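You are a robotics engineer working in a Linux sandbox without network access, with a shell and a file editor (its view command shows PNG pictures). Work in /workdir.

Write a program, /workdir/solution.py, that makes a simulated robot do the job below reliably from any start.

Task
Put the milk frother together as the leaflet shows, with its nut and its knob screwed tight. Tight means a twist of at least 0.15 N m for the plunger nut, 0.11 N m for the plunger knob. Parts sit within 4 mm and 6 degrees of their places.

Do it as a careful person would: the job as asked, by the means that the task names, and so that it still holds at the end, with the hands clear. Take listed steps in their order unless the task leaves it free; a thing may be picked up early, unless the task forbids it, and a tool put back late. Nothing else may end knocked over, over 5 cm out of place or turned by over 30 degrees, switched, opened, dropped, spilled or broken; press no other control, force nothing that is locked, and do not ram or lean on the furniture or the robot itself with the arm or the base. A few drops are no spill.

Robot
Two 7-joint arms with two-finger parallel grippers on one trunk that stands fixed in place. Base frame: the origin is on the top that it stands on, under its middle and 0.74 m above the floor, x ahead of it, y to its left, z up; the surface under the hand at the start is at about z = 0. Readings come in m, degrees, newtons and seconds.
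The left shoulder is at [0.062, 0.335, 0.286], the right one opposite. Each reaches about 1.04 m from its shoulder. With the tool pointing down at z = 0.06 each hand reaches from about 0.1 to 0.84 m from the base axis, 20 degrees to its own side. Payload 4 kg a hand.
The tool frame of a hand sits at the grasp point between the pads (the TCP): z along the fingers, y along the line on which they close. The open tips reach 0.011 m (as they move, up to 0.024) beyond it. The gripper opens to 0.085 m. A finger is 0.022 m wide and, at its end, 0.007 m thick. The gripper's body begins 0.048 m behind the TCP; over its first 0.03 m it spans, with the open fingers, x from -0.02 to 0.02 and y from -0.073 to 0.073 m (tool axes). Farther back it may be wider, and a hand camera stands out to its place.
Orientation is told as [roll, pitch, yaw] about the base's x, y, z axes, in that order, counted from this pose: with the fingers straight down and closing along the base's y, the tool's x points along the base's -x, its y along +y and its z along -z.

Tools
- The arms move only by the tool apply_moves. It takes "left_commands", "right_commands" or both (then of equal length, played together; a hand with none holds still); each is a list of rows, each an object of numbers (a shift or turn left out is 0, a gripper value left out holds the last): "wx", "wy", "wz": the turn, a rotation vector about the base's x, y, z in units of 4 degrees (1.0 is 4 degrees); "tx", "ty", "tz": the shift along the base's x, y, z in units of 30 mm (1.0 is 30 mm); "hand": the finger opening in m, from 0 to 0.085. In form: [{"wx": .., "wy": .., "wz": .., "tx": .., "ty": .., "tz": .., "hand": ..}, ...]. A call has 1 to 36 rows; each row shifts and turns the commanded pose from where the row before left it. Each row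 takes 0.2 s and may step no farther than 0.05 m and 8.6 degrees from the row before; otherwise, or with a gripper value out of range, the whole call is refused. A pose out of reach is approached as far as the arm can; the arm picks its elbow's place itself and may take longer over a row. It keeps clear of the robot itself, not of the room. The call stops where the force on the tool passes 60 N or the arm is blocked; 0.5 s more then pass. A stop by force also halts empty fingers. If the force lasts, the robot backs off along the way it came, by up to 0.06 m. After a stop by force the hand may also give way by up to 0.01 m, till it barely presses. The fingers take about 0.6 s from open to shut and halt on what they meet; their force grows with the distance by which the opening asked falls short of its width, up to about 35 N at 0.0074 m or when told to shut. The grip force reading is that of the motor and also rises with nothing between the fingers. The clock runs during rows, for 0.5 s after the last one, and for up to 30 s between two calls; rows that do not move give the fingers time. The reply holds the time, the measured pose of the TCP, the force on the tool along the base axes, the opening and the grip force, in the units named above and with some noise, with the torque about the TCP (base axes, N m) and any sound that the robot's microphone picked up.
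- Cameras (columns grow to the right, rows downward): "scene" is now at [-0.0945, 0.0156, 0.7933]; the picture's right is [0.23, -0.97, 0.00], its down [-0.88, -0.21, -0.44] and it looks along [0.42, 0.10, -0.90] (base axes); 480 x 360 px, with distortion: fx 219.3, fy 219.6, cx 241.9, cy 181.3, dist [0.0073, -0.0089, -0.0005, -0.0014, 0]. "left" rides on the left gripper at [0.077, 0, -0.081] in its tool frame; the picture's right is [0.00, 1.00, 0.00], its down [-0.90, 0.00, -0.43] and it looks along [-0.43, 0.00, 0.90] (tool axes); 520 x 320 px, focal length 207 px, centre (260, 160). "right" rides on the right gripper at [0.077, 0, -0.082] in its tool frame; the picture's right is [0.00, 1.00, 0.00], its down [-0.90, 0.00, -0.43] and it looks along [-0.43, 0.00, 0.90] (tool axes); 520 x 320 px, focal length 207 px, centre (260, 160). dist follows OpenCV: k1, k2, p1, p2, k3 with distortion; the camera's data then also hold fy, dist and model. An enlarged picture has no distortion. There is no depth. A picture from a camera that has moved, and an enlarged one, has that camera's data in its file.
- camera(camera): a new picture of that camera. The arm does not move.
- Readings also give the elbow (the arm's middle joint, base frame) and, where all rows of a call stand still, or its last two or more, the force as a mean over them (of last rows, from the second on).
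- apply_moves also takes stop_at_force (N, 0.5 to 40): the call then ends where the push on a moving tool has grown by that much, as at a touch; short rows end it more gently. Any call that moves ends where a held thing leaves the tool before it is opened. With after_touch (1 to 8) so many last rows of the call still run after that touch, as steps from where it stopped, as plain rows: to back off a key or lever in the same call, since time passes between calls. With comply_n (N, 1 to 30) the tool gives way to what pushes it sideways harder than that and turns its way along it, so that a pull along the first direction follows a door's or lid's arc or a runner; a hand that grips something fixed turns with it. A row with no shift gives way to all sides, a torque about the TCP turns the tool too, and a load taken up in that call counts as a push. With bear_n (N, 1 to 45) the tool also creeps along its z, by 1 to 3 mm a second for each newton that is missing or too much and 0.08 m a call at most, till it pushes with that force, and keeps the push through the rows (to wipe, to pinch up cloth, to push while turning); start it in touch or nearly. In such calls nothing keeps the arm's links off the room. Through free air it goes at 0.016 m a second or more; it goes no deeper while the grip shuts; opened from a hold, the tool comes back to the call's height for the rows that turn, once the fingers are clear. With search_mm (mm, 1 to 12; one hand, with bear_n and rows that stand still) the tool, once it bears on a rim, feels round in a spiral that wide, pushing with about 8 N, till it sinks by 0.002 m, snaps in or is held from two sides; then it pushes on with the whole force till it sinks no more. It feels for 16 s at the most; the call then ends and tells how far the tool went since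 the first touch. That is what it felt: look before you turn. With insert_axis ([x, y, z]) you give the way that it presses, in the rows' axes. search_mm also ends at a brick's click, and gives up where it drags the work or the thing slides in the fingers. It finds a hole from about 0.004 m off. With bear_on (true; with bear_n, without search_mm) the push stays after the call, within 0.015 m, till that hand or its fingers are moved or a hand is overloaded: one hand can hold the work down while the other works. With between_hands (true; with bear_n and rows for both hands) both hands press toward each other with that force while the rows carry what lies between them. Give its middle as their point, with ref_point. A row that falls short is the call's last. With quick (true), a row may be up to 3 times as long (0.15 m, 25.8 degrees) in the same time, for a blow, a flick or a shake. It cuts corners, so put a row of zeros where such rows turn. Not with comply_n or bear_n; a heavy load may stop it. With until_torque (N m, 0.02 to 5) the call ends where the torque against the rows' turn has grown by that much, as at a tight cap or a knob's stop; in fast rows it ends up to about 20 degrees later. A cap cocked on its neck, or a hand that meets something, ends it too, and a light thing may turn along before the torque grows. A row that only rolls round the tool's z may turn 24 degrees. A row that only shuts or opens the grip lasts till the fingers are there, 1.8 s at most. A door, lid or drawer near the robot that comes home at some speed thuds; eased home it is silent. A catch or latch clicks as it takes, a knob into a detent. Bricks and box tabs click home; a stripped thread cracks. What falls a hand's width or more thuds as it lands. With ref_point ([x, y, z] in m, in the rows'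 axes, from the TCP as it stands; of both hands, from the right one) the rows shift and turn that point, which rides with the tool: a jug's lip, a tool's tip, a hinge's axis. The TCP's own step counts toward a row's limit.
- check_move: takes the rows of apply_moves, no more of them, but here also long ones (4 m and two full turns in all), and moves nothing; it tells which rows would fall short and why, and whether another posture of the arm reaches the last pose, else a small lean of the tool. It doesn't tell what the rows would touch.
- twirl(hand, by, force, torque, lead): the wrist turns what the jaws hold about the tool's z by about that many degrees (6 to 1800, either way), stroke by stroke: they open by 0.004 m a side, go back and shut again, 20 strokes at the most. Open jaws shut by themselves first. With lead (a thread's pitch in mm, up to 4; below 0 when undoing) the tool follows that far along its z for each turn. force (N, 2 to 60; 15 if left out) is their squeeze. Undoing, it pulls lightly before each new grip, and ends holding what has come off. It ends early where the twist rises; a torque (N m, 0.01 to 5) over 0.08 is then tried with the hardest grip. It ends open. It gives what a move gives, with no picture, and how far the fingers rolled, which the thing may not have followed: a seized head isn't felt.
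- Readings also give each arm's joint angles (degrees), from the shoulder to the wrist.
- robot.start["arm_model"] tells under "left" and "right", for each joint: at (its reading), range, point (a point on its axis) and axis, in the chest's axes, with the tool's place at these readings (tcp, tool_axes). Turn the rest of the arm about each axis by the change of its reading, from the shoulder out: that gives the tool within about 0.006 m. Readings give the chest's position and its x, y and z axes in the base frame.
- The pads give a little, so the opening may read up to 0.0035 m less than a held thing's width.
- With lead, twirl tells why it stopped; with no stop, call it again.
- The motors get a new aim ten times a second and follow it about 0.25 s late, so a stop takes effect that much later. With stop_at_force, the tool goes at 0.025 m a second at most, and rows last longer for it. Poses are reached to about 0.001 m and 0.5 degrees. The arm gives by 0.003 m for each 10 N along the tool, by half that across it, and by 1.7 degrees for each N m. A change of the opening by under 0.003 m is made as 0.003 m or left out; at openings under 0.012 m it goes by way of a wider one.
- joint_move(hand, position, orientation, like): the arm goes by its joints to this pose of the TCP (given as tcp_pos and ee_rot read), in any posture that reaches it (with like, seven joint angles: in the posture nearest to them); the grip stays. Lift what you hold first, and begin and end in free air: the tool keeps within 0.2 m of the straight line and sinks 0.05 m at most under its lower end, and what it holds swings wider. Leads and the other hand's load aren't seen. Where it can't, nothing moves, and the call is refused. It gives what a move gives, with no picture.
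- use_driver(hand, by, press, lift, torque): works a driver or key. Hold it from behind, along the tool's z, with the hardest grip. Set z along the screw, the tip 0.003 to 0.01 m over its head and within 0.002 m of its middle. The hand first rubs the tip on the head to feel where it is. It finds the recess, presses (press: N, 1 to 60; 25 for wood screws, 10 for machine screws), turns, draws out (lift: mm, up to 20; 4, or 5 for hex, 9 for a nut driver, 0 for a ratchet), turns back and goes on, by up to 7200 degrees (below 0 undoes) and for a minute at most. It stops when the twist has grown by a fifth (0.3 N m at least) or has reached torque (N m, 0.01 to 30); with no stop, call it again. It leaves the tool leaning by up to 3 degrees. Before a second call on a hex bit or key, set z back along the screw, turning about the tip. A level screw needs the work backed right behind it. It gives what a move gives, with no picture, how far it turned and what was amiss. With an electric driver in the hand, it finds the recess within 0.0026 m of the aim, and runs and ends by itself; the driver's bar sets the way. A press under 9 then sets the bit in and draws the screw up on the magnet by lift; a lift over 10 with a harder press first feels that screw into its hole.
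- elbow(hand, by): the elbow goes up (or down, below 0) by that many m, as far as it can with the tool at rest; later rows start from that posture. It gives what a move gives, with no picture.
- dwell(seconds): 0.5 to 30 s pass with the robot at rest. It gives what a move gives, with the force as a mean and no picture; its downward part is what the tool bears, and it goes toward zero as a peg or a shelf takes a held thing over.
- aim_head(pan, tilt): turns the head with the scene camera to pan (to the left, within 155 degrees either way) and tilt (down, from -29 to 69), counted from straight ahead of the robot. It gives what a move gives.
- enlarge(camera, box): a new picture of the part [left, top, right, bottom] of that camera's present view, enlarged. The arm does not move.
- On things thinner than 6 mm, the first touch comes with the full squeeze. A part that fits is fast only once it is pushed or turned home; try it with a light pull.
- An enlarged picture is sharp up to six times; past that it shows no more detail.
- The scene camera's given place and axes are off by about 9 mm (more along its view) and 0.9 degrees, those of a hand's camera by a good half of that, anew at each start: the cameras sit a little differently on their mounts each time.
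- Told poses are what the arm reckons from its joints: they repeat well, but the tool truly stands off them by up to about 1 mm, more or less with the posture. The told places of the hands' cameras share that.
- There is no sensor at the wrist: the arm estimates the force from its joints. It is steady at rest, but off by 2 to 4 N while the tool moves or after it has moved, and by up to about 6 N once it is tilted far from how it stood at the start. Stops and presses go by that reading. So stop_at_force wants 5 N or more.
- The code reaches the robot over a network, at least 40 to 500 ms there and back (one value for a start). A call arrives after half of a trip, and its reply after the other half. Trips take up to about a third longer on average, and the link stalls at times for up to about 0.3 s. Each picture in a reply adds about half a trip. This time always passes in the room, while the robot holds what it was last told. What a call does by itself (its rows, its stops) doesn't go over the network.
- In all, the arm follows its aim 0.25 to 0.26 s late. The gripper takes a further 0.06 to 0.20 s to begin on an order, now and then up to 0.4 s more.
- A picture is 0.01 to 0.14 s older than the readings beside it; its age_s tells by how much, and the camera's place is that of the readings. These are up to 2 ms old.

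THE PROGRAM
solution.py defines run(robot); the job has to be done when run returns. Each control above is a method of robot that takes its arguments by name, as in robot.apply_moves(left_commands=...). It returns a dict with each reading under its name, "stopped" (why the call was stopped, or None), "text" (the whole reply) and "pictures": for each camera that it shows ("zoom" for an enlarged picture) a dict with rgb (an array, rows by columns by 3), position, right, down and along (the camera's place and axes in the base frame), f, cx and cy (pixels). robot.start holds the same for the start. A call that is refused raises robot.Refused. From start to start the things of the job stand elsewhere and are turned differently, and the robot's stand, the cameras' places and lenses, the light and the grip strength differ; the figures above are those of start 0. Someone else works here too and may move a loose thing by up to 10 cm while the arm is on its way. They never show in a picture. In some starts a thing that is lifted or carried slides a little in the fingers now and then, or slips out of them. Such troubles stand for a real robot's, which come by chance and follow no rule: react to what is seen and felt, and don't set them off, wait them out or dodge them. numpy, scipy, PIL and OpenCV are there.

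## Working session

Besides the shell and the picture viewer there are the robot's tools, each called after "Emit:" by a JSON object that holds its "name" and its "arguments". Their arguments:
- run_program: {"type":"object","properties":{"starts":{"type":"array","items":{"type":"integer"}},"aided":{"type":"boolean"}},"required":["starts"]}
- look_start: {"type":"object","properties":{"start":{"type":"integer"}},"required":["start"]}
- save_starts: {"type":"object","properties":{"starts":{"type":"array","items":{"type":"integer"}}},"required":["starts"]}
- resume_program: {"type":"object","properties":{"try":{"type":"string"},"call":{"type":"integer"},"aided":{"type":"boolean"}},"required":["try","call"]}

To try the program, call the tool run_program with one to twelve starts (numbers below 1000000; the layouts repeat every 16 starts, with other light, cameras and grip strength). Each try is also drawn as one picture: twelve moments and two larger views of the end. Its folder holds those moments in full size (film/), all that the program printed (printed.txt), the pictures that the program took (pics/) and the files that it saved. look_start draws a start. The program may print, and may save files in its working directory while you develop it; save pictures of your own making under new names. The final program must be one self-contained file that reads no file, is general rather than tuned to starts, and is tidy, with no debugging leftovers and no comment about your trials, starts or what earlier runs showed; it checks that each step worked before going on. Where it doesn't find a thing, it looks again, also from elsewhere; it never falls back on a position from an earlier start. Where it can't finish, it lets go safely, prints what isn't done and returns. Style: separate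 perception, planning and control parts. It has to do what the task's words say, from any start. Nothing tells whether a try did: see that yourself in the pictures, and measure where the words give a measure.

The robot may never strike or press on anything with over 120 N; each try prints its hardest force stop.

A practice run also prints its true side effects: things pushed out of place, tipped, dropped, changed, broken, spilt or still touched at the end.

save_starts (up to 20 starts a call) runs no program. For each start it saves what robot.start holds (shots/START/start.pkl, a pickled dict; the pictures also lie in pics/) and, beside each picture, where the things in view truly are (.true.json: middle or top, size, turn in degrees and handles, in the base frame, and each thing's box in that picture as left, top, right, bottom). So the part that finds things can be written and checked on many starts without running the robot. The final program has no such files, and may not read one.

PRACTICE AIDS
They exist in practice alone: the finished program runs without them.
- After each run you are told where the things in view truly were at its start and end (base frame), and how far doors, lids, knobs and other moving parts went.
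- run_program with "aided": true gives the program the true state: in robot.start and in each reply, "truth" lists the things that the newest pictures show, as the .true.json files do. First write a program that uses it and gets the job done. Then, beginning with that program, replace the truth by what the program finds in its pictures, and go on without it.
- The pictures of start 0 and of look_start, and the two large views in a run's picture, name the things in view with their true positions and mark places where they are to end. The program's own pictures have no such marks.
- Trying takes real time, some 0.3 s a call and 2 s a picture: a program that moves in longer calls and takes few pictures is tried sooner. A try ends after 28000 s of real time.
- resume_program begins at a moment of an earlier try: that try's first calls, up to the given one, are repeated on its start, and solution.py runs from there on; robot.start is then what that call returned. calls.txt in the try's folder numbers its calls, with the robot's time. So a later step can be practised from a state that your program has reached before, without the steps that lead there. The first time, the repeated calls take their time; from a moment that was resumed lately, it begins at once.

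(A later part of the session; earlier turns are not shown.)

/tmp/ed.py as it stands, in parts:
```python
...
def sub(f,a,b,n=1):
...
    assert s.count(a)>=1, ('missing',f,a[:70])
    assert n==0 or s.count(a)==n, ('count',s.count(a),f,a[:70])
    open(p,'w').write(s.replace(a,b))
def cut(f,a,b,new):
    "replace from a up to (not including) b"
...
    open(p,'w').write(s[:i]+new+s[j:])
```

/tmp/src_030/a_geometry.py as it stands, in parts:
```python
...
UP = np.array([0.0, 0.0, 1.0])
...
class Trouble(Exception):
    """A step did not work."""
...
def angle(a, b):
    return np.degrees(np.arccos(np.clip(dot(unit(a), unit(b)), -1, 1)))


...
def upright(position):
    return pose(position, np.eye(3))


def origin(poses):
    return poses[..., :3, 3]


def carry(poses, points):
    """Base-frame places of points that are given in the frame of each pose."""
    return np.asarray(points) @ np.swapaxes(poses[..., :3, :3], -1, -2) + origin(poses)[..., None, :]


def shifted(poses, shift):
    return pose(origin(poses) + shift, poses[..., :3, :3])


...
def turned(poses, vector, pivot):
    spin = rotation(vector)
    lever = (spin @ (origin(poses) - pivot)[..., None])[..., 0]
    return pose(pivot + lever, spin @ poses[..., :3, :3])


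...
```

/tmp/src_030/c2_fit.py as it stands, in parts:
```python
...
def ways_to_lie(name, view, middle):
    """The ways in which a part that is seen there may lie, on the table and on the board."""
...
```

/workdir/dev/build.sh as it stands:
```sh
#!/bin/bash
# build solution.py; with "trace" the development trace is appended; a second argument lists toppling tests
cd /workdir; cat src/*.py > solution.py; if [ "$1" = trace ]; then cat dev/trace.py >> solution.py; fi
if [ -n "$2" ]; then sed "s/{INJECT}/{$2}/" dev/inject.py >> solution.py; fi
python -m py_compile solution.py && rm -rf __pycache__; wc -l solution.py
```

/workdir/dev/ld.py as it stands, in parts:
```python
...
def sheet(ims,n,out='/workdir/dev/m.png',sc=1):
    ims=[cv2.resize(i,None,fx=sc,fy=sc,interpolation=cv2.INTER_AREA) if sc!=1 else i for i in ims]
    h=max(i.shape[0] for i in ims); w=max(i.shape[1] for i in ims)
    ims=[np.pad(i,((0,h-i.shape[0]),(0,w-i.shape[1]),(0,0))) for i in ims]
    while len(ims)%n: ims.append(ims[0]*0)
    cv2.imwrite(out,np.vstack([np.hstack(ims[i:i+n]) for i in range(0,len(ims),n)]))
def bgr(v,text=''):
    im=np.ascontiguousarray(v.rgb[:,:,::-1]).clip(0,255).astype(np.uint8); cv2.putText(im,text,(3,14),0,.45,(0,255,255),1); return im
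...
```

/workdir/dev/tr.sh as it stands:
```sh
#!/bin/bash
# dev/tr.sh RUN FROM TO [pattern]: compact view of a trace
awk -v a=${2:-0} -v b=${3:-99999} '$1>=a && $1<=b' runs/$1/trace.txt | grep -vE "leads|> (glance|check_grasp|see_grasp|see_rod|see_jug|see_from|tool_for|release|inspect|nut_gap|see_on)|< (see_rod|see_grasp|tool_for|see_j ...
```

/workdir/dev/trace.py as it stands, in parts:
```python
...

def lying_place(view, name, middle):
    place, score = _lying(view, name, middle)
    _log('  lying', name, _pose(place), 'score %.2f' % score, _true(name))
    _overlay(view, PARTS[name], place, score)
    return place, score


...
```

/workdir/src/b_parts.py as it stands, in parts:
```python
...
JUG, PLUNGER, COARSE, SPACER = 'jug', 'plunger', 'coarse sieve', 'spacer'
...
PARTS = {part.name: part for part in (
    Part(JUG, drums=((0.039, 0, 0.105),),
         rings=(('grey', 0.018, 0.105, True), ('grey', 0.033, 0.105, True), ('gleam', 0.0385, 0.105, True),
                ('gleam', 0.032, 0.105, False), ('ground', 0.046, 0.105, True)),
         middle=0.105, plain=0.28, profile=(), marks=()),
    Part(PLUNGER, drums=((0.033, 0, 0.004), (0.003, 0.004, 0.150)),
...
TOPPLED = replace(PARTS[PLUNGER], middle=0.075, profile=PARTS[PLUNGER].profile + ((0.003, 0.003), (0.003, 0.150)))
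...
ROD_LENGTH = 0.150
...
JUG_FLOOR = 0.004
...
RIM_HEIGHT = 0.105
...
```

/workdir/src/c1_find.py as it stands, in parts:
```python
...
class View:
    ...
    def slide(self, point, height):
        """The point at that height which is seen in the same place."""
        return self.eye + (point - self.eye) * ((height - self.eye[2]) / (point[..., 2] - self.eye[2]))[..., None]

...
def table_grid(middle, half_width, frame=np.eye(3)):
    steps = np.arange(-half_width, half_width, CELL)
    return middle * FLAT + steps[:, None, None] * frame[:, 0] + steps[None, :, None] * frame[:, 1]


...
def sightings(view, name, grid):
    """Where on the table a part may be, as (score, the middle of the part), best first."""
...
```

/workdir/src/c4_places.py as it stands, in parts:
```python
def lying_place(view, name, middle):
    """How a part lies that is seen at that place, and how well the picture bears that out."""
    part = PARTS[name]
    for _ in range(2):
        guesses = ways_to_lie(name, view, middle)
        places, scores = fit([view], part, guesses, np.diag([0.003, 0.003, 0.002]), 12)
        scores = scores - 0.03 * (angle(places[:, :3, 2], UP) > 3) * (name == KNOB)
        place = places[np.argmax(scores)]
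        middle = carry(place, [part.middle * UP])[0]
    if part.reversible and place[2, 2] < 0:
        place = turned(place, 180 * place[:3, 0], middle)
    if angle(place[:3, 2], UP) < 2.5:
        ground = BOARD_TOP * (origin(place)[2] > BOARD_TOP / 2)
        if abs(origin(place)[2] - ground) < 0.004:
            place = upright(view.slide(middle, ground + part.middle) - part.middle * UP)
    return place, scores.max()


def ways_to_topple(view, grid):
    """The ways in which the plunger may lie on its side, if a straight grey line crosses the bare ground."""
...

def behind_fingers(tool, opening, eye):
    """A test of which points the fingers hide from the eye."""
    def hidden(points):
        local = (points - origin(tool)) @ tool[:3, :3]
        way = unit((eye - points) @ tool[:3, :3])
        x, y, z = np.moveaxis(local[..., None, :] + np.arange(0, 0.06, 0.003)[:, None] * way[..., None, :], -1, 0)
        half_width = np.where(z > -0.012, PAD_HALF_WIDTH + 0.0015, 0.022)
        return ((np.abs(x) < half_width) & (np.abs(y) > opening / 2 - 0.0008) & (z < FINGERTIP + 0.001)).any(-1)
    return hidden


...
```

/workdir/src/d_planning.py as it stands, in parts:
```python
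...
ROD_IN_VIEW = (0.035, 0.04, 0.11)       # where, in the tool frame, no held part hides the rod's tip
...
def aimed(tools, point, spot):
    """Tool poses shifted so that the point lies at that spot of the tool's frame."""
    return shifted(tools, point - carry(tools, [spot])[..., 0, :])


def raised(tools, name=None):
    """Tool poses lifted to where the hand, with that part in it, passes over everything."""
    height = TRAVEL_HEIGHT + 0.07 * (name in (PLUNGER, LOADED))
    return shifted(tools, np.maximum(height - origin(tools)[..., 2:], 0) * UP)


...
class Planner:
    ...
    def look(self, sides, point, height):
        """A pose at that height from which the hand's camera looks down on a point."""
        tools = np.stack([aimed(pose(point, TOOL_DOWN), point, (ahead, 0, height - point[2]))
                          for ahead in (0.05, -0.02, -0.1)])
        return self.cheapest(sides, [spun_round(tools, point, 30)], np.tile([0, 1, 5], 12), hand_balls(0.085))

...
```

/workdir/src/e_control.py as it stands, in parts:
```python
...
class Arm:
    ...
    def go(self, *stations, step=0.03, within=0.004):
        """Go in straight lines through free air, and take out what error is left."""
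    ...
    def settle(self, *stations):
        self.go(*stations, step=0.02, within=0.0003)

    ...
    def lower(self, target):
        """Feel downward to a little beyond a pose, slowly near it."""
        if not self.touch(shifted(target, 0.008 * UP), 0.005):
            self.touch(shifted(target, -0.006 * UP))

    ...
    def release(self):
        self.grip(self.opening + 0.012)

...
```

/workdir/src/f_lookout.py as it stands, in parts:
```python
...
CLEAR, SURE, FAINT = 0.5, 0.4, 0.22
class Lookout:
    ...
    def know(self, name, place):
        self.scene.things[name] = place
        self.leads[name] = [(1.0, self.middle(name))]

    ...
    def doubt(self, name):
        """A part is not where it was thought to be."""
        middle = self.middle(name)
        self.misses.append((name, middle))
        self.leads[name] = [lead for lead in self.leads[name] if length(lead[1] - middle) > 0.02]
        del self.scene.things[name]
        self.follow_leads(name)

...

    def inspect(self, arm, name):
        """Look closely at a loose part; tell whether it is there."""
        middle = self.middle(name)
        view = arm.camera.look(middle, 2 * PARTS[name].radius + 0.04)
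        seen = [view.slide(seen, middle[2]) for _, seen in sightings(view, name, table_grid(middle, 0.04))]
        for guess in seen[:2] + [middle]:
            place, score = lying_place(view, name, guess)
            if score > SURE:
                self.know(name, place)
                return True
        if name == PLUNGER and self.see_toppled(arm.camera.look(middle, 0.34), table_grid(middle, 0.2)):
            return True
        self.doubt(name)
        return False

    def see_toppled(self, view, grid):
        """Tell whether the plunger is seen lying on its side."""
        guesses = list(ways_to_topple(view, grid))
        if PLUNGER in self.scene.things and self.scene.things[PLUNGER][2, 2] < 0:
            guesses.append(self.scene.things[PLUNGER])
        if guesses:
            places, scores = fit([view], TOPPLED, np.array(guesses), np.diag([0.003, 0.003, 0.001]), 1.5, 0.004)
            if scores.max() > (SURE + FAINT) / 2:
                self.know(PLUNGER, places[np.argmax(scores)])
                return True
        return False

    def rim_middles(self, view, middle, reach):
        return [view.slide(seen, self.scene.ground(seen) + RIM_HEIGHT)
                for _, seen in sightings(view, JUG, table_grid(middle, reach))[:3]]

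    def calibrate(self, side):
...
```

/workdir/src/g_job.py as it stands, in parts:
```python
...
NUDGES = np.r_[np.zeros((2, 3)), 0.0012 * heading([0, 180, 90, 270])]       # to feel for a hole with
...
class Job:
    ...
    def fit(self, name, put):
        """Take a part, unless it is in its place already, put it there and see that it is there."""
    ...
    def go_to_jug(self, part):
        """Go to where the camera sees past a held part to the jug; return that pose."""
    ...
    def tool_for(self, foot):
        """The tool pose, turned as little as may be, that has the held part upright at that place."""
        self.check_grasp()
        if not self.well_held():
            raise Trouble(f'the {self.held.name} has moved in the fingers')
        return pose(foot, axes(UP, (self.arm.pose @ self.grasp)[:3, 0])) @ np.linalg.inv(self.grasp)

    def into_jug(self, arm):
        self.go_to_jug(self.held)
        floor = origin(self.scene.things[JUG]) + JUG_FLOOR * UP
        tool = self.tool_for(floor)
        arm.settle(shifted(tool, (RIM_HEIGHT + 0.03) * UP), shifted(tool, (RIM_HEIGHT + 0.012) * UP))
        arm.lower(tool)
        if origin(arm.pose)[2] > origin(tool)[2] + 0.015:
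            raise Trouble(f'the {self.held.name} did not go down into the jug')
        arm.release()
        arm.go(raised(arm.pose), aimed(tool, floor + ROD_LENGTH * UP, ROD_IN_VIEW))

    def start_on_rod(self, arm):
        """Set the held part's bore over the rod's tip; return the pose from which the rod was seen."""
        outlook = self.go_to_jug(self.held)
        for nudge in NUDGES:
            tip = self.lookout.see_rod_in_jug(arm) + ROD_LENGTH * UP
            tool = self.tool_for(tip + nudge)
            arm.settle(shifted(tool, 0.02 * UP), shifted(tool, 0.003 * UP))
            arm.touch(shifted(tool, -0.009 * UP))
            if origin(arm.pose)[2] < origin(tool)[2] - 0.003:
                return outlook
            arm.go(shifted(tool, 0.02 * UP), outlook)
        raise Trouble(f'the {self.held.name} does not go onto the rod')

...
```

View /workdir/dev/m.png

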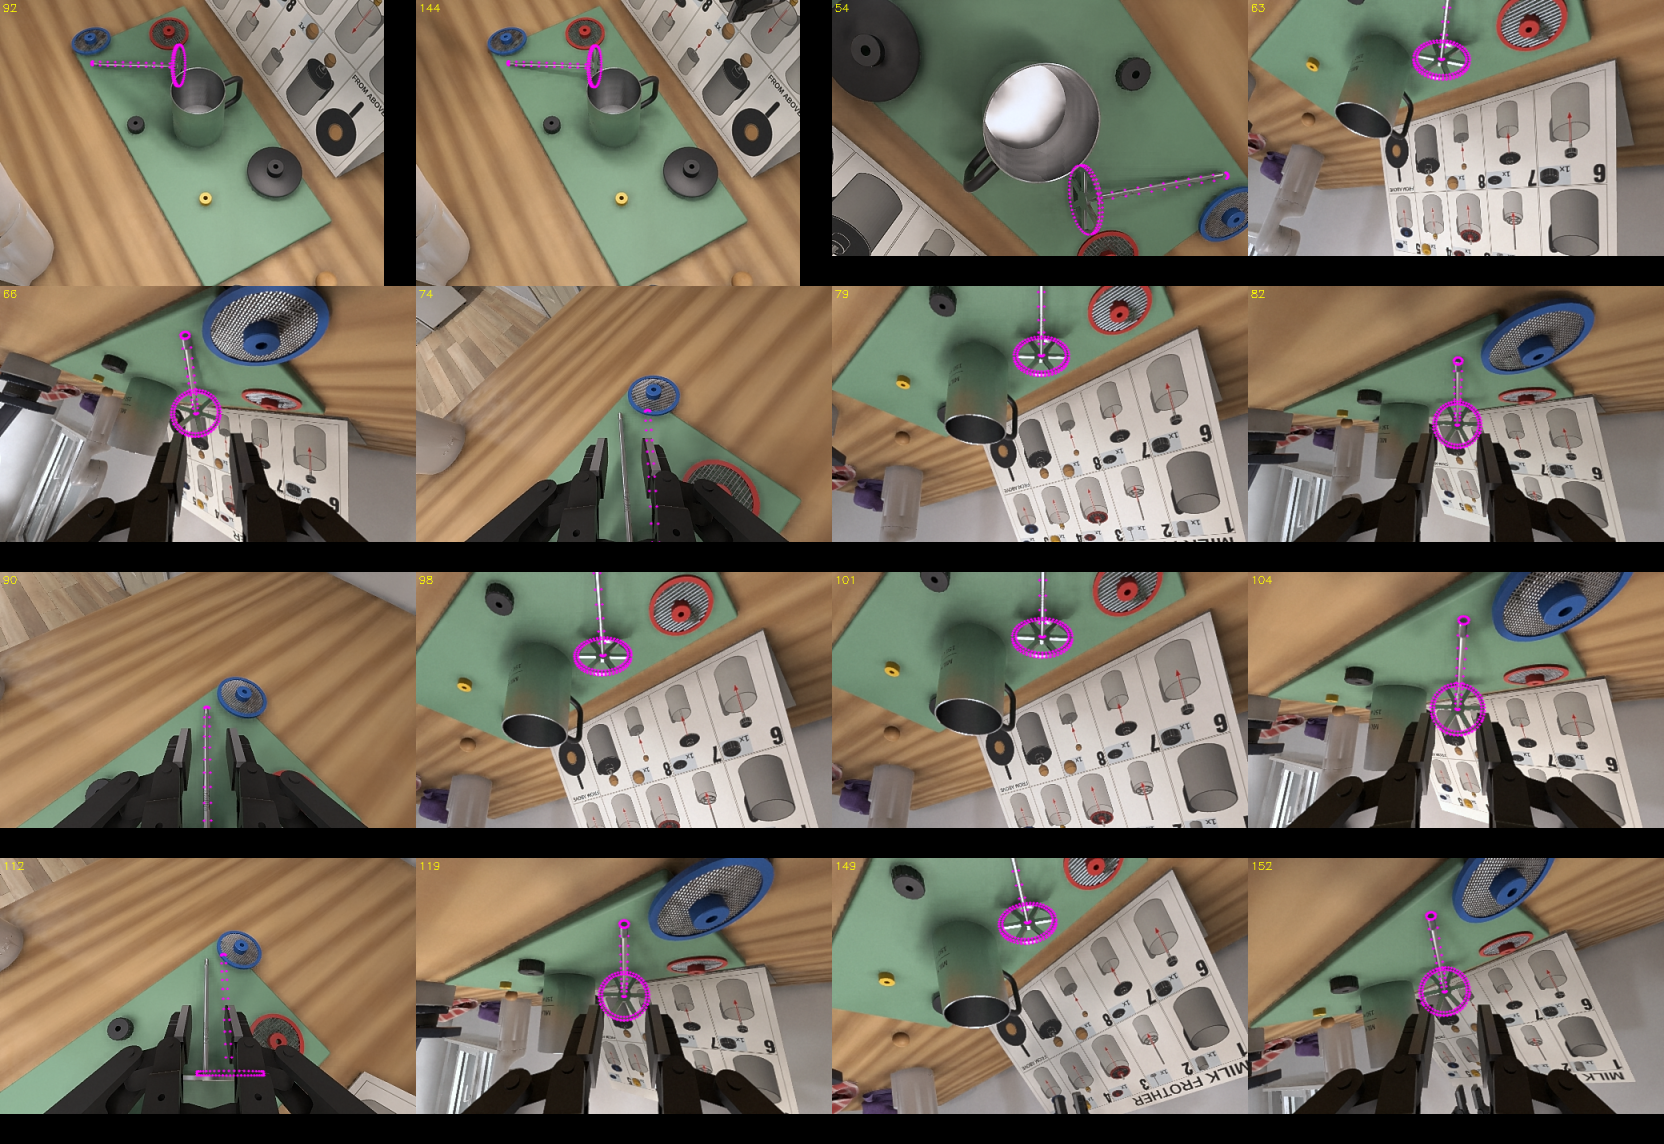

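```bash
cd /workdir; cat /tmp/ed.py; cat > /tmp/e1.py <<'E'
exec(open('/tmp/ed.py').read())
cut('f_lookout','    def inspect(self, arm, name):','    def rim_middles(','''    def inspect(self, arm, name):
        """Look closely at a loose part; tell whether it is there."""
        middle = self.middle(name)
        if name != PLUNGER or not self.toppled():
            view = arm.camera.look(middle, 2 * PARTS[name].radius + 0.04)
            seen = [view.slide(seen, middle[2]) for _, seen in sightings(view, name, table_grid(middle, 0.04))]
            for guess in seen[:2] + [middle]:
                place, score = lying_place(view, name, guess)
                if score > SURE:
                    self.know(name, place)
                    return True
        if name == PLUNGER and self.see_toppled(arm.camera.look(middle, 0.34), table_grid(middle, 0.2)):
            return True
        self.doubt(name)
        return False

    def toppled(self):
        return PLUNGER in self.scene.things and self.scene.things[PLUNGER][2, 2] < 0

    def see_toppled(self, view, grid):
        """Tell whether the plunger is seen lying on its side, about as it was seen before or else anywhere."""
        known = ways_near(self.scene.things[PLUNGER]) if self.toppled() else []
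        for guesses, enough in ((known, SURE), (ways_to_topple(view, grid), (SURE + FAINT) / 2)):
            if len(guesses):
                places, scores = fit([view], TOPPLED, guesses, np.diag([0.003, 0.003, 0.001]), 1.5, 0.004)
                if scores.max() > enough:
                    self.know(PLUNGER, places[np.argmax(scores)])
                    return True
        return False

''')
sub('c4_places','''def behind_fingers(''','''def ways_near(place):
    """The ways in which the plunger may lie on its side close to that place."""
    swung = turned(place, np.outer((-6, 0, 6), UP), carry(place, [TOPPLED.middle * UP])[0])
    return shifted(swung[:, None], table_grid(0 * UP, 0.019)[::3, ::3].reshape(-1, 3)).reshape(-1, 4, 4)


def behind_fingers(''')
E
python /tmp/e1.py; W=200 dev/tr.sh 031_start73 380 470 | grep -vE "truth (coarse|fine|sieve|plunger nut)" | grep -n -A28 "> into_jug" | head -120
```

```text
import re,sys
def sub(f,a,b,n=1):
    p='/workdir/'+(f if '/' in f else 'src/'+f+'.py'); s=open(p).read()
    assert s.count(a)>=1, ('missing',f,a[:70])
    assert n==0 or s.count(a)==n, ('count',s.count(a),f,a[:70])
    open(p,'w').write(s.replace(a,b))
def cut(f,a,b,new):
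    "replace from a up to (not including) b"
    p='/workdir/'+(f if '/' in f else 'src/'+f+'.py'); s=open(p).read(); i=s.index(a); j=s.index(b,i) if b else len(s)
    open(p,'w').write(s[:i]+new+s[j:])
48: 405 720.8 > into_jug left
49- 405 720.8 > go_to_jug plunger with its sieves
50- 405 720.8 start fit the plunger with its sieves Plan(left 1 [17 -4 0 109 0 75 28])
51- 406 722.9 * truth plunger [0.325, 0.248, 0.244] -62.0 [0.066, 0.066, 0.15]
52- 406 722.9  swing left [324.7 249.3 315] tilt 180.0 | at [324.1 248.8 314.6] tilt 179.9 open 0.0056 grip 42.4 F [1.1 0.3 0.4] Tz -0.04 q [9 -4 -7 108 -0 75 28]
53- 407 722.9 rim [303.6 156.8 115] share 0.53 mount [-0 -0 0] truth centre [0.318, 0.145, 0.063] yaw -133.0
54- 408 722.9 held plunger with its sieves [324.8 248.4 168.8] tilt 0.1 in tool [0.8 -0.5 145.8] tilt 180.0 moved [1 0.7 -0.1] score 0.64 
55- 409 725.7 * truth plunger [0.304, 0.156, 0.206] -62.0 [0.066, 0.066, 0.15]
56- 411 727.6  go left [302.7 157 276.8] tilt 180.0 | at [303.2 156.7 277.3] tilt 179.9 open 0.0056 grip 42.1 F [-1.4 0.2 -0.9] Tz 0.0 q [18 2 -17 111 0 68 9]
57- 412 729.4 * truth frother jug [0.322, 0.141, 0.063] -132.0 [0.078, 0.116, 0.105]
58- 412 729.4 * truth plunger [0.306, 0.154, 0.186] -62.0 [0.066, 0.066, 0.15]
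59- 412 729.4 ! stopped: row 6 force | z 0.2569 F [-0.7, 0.9, -1.4] []
60- 412 729.4  touch left 0.005 -> True | at [302.7 157 256.9] tilt 179.6 open 0.0052 grip 42.1 F [-0.7 0.9 -1.4] Tz -0.02 q [19 3 -18 114 1 64 8]
61- 412 729.4 TROUBLE the plunger with its sieves did not go down into the jug
62- 412 729.4 TROUBLE the plunger with its sieves did not go down into the jug
63- 412 729.4 > let_go
64- 413 730.6 * truth plunger [0.306, 0.154, 0.239] -62.0 [0.066, 0.066, 0.15]
65- 413 730.6  go left [302.7 157 310] tilt 179.6 | at [302.7 156.9 310.1] tilt 179.6 open 0.0052 grip 42.2 F [-0.4 -0.9 -1.6] Tz -0.14 q [18 -0 -17 106 0 74 9]
66- 413 730.6 > set_down
67- 413 730.6 start put the plunger with its sieves down Plan(left 1 [8 10 0 94 -0 75 22])
68- 414 732.4 * truth plunger [0.44, 0.277, 0.238] -47.0 [0.066, 0.066, 0.15]
69- 414 732.4  swing left [436.1 278.4 310] tilt 180.0 | at [436.2 278.8 309.4] tilt 179.9 open 0.0052 grip 42.7 F [-0.3 -0.5 -0.1] Tz 0.04 q [8 10 0 94 -0 75 22]
70- 415 734.0 * truth plunger [0.439, 0.276, 0.125] -47.0 [0.066, 0.066, 0.15]
71- 415 734.0  go left [436.1 278.4 195.8] tilt 180.0 | at [435.5 277.8 196.2] tilt 179.9 open 0.0052 grip 42.0 F [0.9 -0.1 -1] Tz 0.1 q [7 17 -0 108 0 55 22]
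72- 416 736.2 * truth plunger [0.441, 0.277, 0.093] -47.0 [0.066, 0.066, 0.15]
73- 416 736.2  touch left 0.005 -> False | at [436.8 278.6 163.9] tilt 179.6 open 0.0052 grip 41.8 F [-0.2 0.4 -0.2] Tz 0.02 q [8 20 -0 112 0 48 21]
74- 417 738.5 * truth plunger [0.441, 0.277, 0.086] -46.0 [0.066, 0.066, 0.15]
75- 417 738.5 ! stopped: row 9 force | z 0.1574 F [-1.8, -0.5, 0.6] []
76- 417 738.5  touch left [436.1 278.4 149.8] tilt 180.0 -> True | at [436.8 278.6 157.4] tilt 179.7 open 0.0052 grip 42.1 F [-1.8 -0.5 0.6] Tz 0.09 q [8 21 -0 112 0 47 21]
--
103: 433 760.4 > into_jug left
104- 433 760.4 > go_to_jug plunger with its sieves
105- 433 760.4 start fit the plunger with its sieves Plan(left 1 [17 -0 0 105 0 75 43])
106- 434 762.4 * truth plunger [0.349, 0.238, 0.245] -61.0 [0.066, 0.066, 0.15]
107- 434 762.4  swing left [347.7 239.6 315.2] tilt 179.9 | at [347.6 239.1 315.1] tilt 179.9 open 0.0056 grip 41.7 F [1 1.2 -0.4] Tz 0.03 q [11 0 -7 105 0 75 43]
108- 435 762.4 rim [306.6 153.2 115] share 0.59 mount [0 0 -0] truth centre [0.322, 0.141, 0.063] yaw -132.0
109- 436 762.4 held plunger with its sieves [347.6 238 169.4] tilt 0.1 in tool [1.2 0.6 145.7] tilt 179.9 moved [0.2 0.1 -0.5] score 0.69 
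110- 437 765.3 * truth plunger [0.307, 0.154, 0.207] -61.0 [0.066, 0.066, 0.15]
111- 438 766.2 * truth plunger [0.308, 0.153, 0.206] -61.0 [0.066, 0.066, 0.15]
112- 439 767.2  go left [306.4 154.2 276.7] tilt 179.9 | at [306.2 153.8 277] tilt 179.5 open 0.0056 grip 42.3 F [0.2 -0.5 0.3] Tz -0.01 q [20 2 -16 110 1 67 23]
113- 440 772.4 * truth plunger [0.307, 0.153, 0.096] -61.0 [0.066, 0.066, 0.15]
114- 440 772.4  touch left 0.005 -> False | at [306.2 154.1 166.5] tilt 179.9 open 0.0056 grip 41.9 F [0.5 0.8 1] Tz 0.05 q [26 12 -11 124 3 45 21]
115- 441 774.7 * truth plunger [0.307, 0.153, 0.089] -61.0 [0.066, 0.066, 0.15]
116- 441 774.7 ! stopped: row 8 force | z 0.1595 F [-0.2, -0.1, 2.5] []
117- 441 774.7  touch left [306.4 154.2 153.7] tilt 179.9 -> True | at [306.2 154.1 159.5] tilt 179.9 open 0.0056 grip 42.1 F [-0.2 -0.1 2.5] Tz 0.09 q [26 12 -11 124 4 44 21]
118- 442 775.8  grip left 0.0176 | at [306.2 154.1 159.4] tilt 179.9 open 0.0179 grip 0.1 F [0.2 -0.4 2.2] Tz 0.1 q [26 12 -11 124 4 44 21]
119- 443 777.8  go left [323.8 203.2 274.1] tilt 179.9 | at [324.1 203.2 274.9] tilt 180.0 open 0.0179 grip 0.0 F [-0.5 0 -1] Tz -0.17 q [19 1 -7 112 0 67 35]
120- 443 777.8 > in_place left plunger with its sieves
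121- 444 777.8 standing rod end [306.3 152.4 14] moved [-0.3 -0.8 0] score 0.82 truth centre [0.307, 0.153, 0.089] yaw -61.0
122- 444 777.8 < in_place -> True cpu 0.1
123- 444 777.8 < attempt -> True cpu 12.2
124- 444 777.8 > attempt put the lid on .
125- 444 777.8 > fit lid .
126- 444 777.8 > pick lid (left, right)
127- 444 777.8 > approach lid (left, right)
128- 444 777.8 < rest left array(612, 4) -> Plan(left 1 [10 8 0 99 -0 73 50]) cpu 0.2
129- 444 777.8 start make room Plan(left 1 [10 8 0 99 -0 73 50])
130- 445 780.7  swing left [414.6 267.5 300] tilt 180.0 | at [414.5 267.8 299.6] tilt 179.9 open 0.0179 grip 0.1 F [-1.2 -0.9 -0.4] Tz -0.04 q [10 8 0 99 0 73 50]
131- 445 780.7 start reach the lid Plan(right 2 [61 16 0 100 -0 64 149])
```

```bash
cd /workdir; cat > /tmp/e2.py <<'E'
exec(open('/tmp/ed.py').read())
cut('g_job','    def into_jug(self, arm):','    def start_on_rod(','''    def into_jug(self, arm):
        for nudge in NUDGES:
            self.go_to_jug(self.held)
            floor = origin(self.scene.things[JUG]) + JUG_FLOOR * UP
            tool = self.tool_for(floor + nudge)
            arm.settle(shifted(tool, (RIM_HEIGHT + 0.03) * UP), shifted(tool, RIM_HEIGHT * UP))
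            arm.lower(tool)
            if origin(arm.pose)[2] < origin(tool)[2] + 0.015:
                arm.release()
                arm.go(raised(arm.pose), aimed(tool, floor + ROD_LENGTH * UP, ROD_IN_VIEW))
                return
            arm.go(raised(arm.pose, self.held.name))
        raise Trouble(f'the {self.held.name} does not go down into the jug')

''')
E
python /tmp/e2.py; W=170 dev/tr.sh 031_start77 60 260 'TROUBLE|start |> (pick|set_down|take|onto_rod)|lying|held|truth (frother|coarse)' | head -90
```

```text
 60 83.3 start reach the plunger Plan(left 1 [9 -4 0 110 -0 74 -84])
 65 91.3 lying plunger [321.5 273.7 10] tilt 0.0 score 0.74 truth centre [0.321, 0.273, 0.085] yaw -90.0
 65 91.3 > take left plunger [321.5 273.7 10] tilt 0.0 array(3, 4, 4)
 71 101.6 held plunger [321.3 274.3 163.6] tilt 0.5 in tool [0.6 0.1 146] tilt 179.6 moved [-0 -0.2 0.5] score 0.67 truth centre [0.321, 0.273, 0.238] yaw -91.0
 71 101.6 start fit the plunger Plan(left 1 [31 -20 0 120 -0 80 -46])
 74 104.4 held plunger [200 241.7 169.9] tilt 0.1 in tool [0.6 -0.2 145.6] tilt 179.6 moved [-0.1 0.4 0.3] score 0.60 truth centre [0.2, 0.241, 0.244] yaw -135.0
 82 119.6 start make room Plan(left 4 [-35 6 0 90 -0 84 -85])
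 83 124.2 start reach the coarse sieve Plan(right 18 [53 43 0 66 -34 53 69])
 88 131.3 lying coarse sieve [350.1 364.7 10] tilt 0.0 score 0.79 truth centre [0.35, 0.365, 0.016] yaw -59.0
 88 131.3 > take right coarse sieve [350.1 364.7 10] tilt 0.0 array(3, 4, 4)
 93 139.7 * truth coarse sieve [0.351, 0.365, 0.016] -57.0 [0.068, 0.068, 0.011]
 94 143.5 * truth coarse sieve [0.363, 0.319, 0.213] -57.0 [0.068, 0.068, 0.011]
 95 143.5 held coarse sieve [362.8 318.6 207.5] tilt 0.0 in tool [-10.2 0.1 31.3] tilt 145.1 moved [0.8 0.2 0.6] score 0.68 truth centre [0.363, 0.319, 0.213] yaw -57.0
 95 143.5 start topple it Plan(right 19 [21 34 0 124 -69 77 -22])
 96 153.3 * truth coarse sieve [0.208, 0.055, 0.237] -105.0 [0.068, 0.068, 0.011]
 97 156.3 * truth coarse sieve [0.207, 0.055, 0.075] -106.0 [0.068, 0.068, 0.011]
 98 157.6 * truth coarse sieve [0.242, 0.065, 0.042] 19.0 [0.068, 0.068, 0.011]
 99 160.0 * truth coarse sieve [0.24, 0.046, 0.017] 11.0 [0.068, 0.068, 0.011]
 99 160.0 TROUBLE toppled on purpose
 99 160.0 start look into the jug Plan(right 3 [70 28 0 76 -0 76 20])
 103 163.9 start rest Plan(left 1 [-35 6 0 90 -0 84 -85])
 104 165.6 start rest Plan(right 1 [50 6 0 90 -0 84 10])
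 105 167.7 > pick coarse sieve (left, right)
 108 167.7 start reach the coarse sieve Plan(right 16 [64 20 0 95 -0 65 -49])
 113 178.6 lying coarse sieve [240 45.1 22.2] tilt 170.3 score 0.68 truth centre [0.24, 0.046, 0.017] yaw 11.0
 114 182.7 start make room Plan(right 1 [50 -4 0 112 -0 72 -50])
 115 185.8 start reach the coarse sieve Plan(left 79 [25 35 0 88 -27 94 -36])
 120 192.8 lying coarse sieve [226 43 9.2] tilt 14.5 score 0.49 truth centre [0.24, 0.046, 0.017] yaw 11.0
 121 196.0 start make room Plan(right 3 [10 8 0 99 -0 73 -70])
 122 199.4 start reach the coarse sieve Plan(left 5 [77 11 0 110 15 65 -114])
 127 207.6 lying coarse sieve [239.5 46.4 22] tilt 171.1 score 0.71 truth centre [0.24, 0.046, 0.017] yaw 11.0
 128 211.9 start reach the coarse sieve Plan(left 95 [23 35 0 90 -28 94 -35])
 133 221.4 lying coarse sieve [223.8 37.9 12.6] tilt 163.9 score 0.41 truth centre [0.24, 0.046, 0.017] yaw 11.0
 134 224.4 start make room Plan(left 2 [10 6 0 90 -0 84 -10])
 135 227.5 start reach the coarse sieve Plan(right 334 [75 24 0 91 9 74 151])
 140 243.0 lying coarse sieve [239.8 44.7 22.1] tilt 169.2 score 0.72 truth centre [0.24, 0.046, 0.017] yaw 11.0
 141 247.1 start make room Plan(right 2 [50 -6 0 102 -0 84 130])
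 142 250.4 start reach the coarse sieve Plan(left 72 [24 34 0 90 -27 93 -37])
 147 255.6 lying coarse sieve [251.9 48.6 18.4] tilt 15.9 score 0.40 truth centre [0.24, 0.046, 0.017] yaw 11.0
 147 255.6 > take left coarse sieve [251.9 48.6 18.4] tilt 15.9 array(3, 4, 4)
 153 267.5 * truth coarse sieve [0.237, 0.059, 0.018] 10.0 [0.068, 0.068, 0.011]
 153 267.5 * truth frother lid [0.298, 0.072, 0.024] -82.0 [0.082, 0.082, 0.027]
 153 267.5 TROUBLE the hand missed the coarse sieve
 153 267.5 TROUBLE the hand missed the coarse sieve
 153 267.5 TROUBLE the hand missed the coarse sieve
 154 268.6 * truth coarse sieve [0.237, 0.059, 0.018] 12.0 [0.068, 0.068, 0.011]
 155 270.8 start rest Plan(left 2 [30 6 0 90 -0 84 -30])
 156 273.1 start rest Plan(right 0 [50 -6 0 102 -0 84 130])
 157 274.3 > pick coarse sieve (left, right)
 157 274.3 start make room Plan(right 3 [10 8 0 99 -0 73 110])
 158 278.1 start reach the coarse sieve Plan(left 11 [70 18 0 100 12 73 -92])
 163 285.1 lying coarse sieve [236.9 59.8 21.7] tilt 172.0 score 0.64 truth centre [0.237, 0.06, 0.017] yaw 11.0
 164 289.0 start make room Plan(left 3 [30 -6 0 102 -0 84 -90])
 165 293.0 start reach the coarse sieve Plan(right 65 [28 36 0 90 -40 87 144])
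 170 298.7 lying coarse sieve [236.4 58.9 22] tilt 171.6 score 0.68 truth centre [0.237, 0.06, 0.017] yaw 11.0
 170 298.7 > take right coarse sieve [236.4 58.9 22] tilt 171.6 array(3, 4, 4)
 176 313.2 * truth coarse sieve [0.294, 0.041, 0.222] 7.0 [0.068, 0.068, 0.011]
 177 313.2 held coarse sieve [293 39.8 226.6] tilt 171.5 in tool [-2.5 -1 17.1] tilt 55.3 moved [-3.5 -0 -0.7] score 0.65 truth centre [0.294, 0.041, 0.222] yaw 7.0
 177 313.2 > set_down
 177 313.2 start make room Plan(left 1 [10 6 0 90 -0 84 -70])
 178 317.2 start put the coarse sieve down Plan(right 154 [34 28 0 111 -59 70 -43])
 179 329.4 * truth coarse sieve [0.2, 0.093, 0.233] -88.0 [0.068, 0.068, 0.011]
 180 331.3 * truth coarse sieve [0.199, 0.094, 0.083] -87.0 [0.068, 0.068, 0.011]
 181 333.5 * truth coarse sieve [0.199, 0.093, 0.051] -87.0 [0.068, 0.068, 0.011]
 182 335.9 * truth coarse sieve [0.2, 0.093, 0.043] -87.0 [0.068, 0.068, 0.011]
 183 337.1 * truth coarse sieve [0.218, 0.079, 0.016] -59.0 [0.068, 0.068, 0.011]
 184 339.7 start reach the coarse sieve Plan(right 7 [71 22 0 92 -0 66 -161])
 189 350.7 lying coarse sieve [218.1 78.3 10] tilt 0.0 score 0.71 truth centre [0.218, 0.079, 0.016] yaw -59.0
 190 355.0 start reach the coarse sieve Plan(right 6 [69 21 0 93 -0 66 -54])
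 195 364.9 lying coarse sieve [218.3 78.2 10] tilt 0.0 score 0.72 truth centre [0.218, 0.079, 0.016] yaw -59.0
 195 364.9 > take right coarse sieve [218.3 78.2 10] tilt 0.0 array(3, 4, 4)
 200 374.3 * truth coarse sieve [0.218, 0.077, 0.016] -59.0 [0.068, 0.068, 0.011]
 201 377.9 * truth coarse sieve [0.218, 0.079, 0.217] -59.0 [0.068, 0.068, 0.011]
 202 377.9 held coarse sieve [218.6 78.2 211.6] tilt 0.6 in tool [0.5 0.4 28.7] tilt 179.6 moved [0.2 -1.5 0.3] score 0.60 truth centre [0.218, 0.079, 0.217] yaw -59.0
 202 377.9 > onto_rod right
 202 377.9 start make room Plan(left 3 [-15 -6 0 102 -0 84 -45])
 203 381.4 start fit the coarse sieve Plan(right 2 [73 33 0 68 -0 80 -28])
 204 383.4 * truth coarse sieve [0.216, 0.182, 0.251] -29.0 [0.068, 0.068, 0.011]
 207 383.4 held coarse sieve [216.4 180.7 245] tilt 0.3 in tool [-0.3 0.9 29.5] tilt 179.6 moved [-0.2 -0.9 -0.8] score 0.59 truth centre [0.216, 0.182, 0.251] yaw -29.0
 208 387.2 * truth coarse sieve [0.269, 0.179, 0.173] -29.0 [0.068, 0.068, 0.011]
 210 390.5 * truth coarse sieve [0.269, 0.18, 0.161] -29.0 [0.068, 0.068, 0.011]
 211 392.7 * truth coarse sieve [0.269, 0.178, 0.127] -26.0 [0.068, 0.068, 0.011]
 212 393.7 * truth coarse sieve [0.267, 0.178, 0.127] -26.0 [0.068, 0.068, 0.011]
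 213 396.9 * truth coarse sieve [0.268, 0.177, 0.104] -26.0 [0.068, 0.068, 0.011]
 214 397.8 * truth coarse sieve [0.267, 0.177, 0.024] -18.0 [0.068, 0.068, 0.011]
```

```bash
cd /workdir; cat > /tmp/v6.py <<'E'
exec(open('/workdir/dev/ld.py').read())
run='031_start77'
ims=[bgr(seen(run,c),str(c)) for c in (113,120,133,147,163,170)]
sheet(ims,3,sc=1)
E
python /tmp/v6.py
```

```text
(no output)
```

View /workdir/dev/m.png

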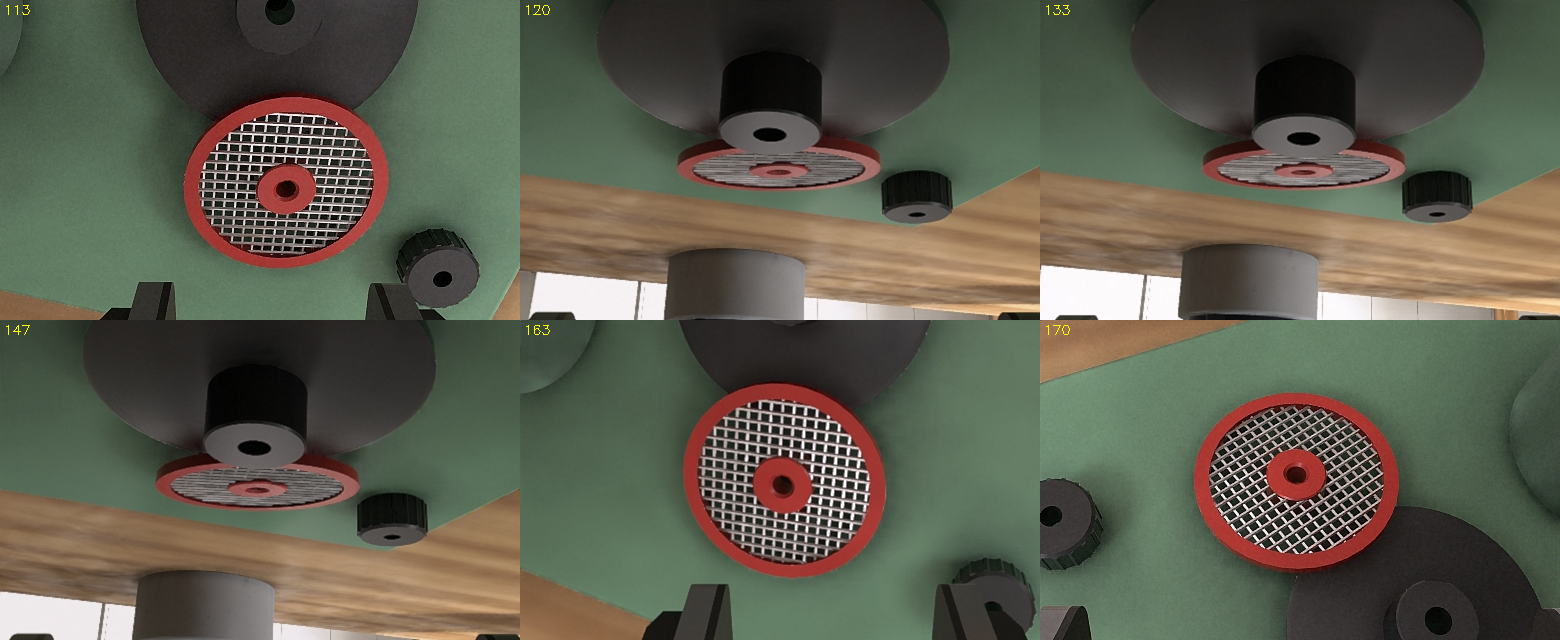

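```bash
cd /workdir; cat > /tmp/e3.py <<'E'
exec(open('/tmp/ed.py').read())
sub('c4_places','''def lying_place(view, name, middle):
    """How a part lies that is seen at that place, and how well the picture bears that out."""''','''def lying_place(view, name, middle, place):
    """How a part lies that is seen there and was thought to be at that place, and how sure that is."""''')
sub('c4_places','''        guesses = ways_to_lie(name, view, middle)
''','''        guesses = np.r_[ways_to_lie(name, view, middle), [place]]
''')
sub('f_lookout','lying_place(view, name, guess)','lying_place(view, name, guess, self.scene.things[name])')
E
python /tmp/e3.py; grep -n "lying_place" -A6 dev/trace.py; cat > /tmp/v6.py <<'E'
exec(open('/workdir/dev/ld.py').read())
np.set_printoptions(precision=1,suppress=True)
run='031_start77'
known=upright(np.array([.24,.046,.01]))
for c in (113,120,127,133,140,147,163,170):
    v=seen(run,c); middle=carry(known,[.004*UP])[0]
    sn=[v.slide(s,middle[2]) for _,s in sightings(v,COARSE,table_grid(middle,.04))]
    for g in sn[:2]+[middle]:
        p,s=lying_place(v,COARSE,g,known)
        print(c,origin(p)*1e3,'tilt %.1f'%angle(p[:3,2],UP),'%.2f'%s)
        if s>SURE: known=p; break
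E
python /tmp/v6.py
```

```text
142:_lying, _held, _standing, _rim = lying_place, held_place, standing_place, fit_rim
143-
144-
145:def lying_place(view, name, middle):
146-    place, score = _lying(view, name, middle)
147-    _log('  lying', name, _pose(place), 'score %.2f' % score, _true(name))
148-    _overlay(view, PARTS[name], place, score)
149-    return place, score
150-
151-
113 [239.9  45.1  22.1] tilt 170.4 0.68
120 [239.5  45.8  21.8] tilt 170.5 0.56
127 [239.5  46.4  21.8] tilt 171.4 0.71
133 [238.8  45.5  21. ] tilt 169.6 0.49
140 [239.8  44.7  22.1] tilt 169.2 0.72
147 [239.3  45.7  21.5] tilt 170.5 0.59
163 [236.9  59.9  21.8] tilt 172.0 0.63
170 [236.3  59.   21.7] tilt 171.7 0.68
```

```bash
cd /workdir; sed -i 's/^def lying_place(view, name, middle):/def lying_place(view, name, middle, known):/; s/_lying(view, name, middle)/_lying(view, name, middle, known)/' dev/trace.py; grep -rn "lying_place" dev/*.py | grep -v trace.py | head; dev/build.sh trace "76: (PLUNGER, 0, 60, 'step'), 84: (PLUNGER, 0, 60, 'step')"; python -c "import ast;ast.parse(open('solution.py').read())"; cp -r src /tmp/src_032
```

```text
2348 solution.py
```

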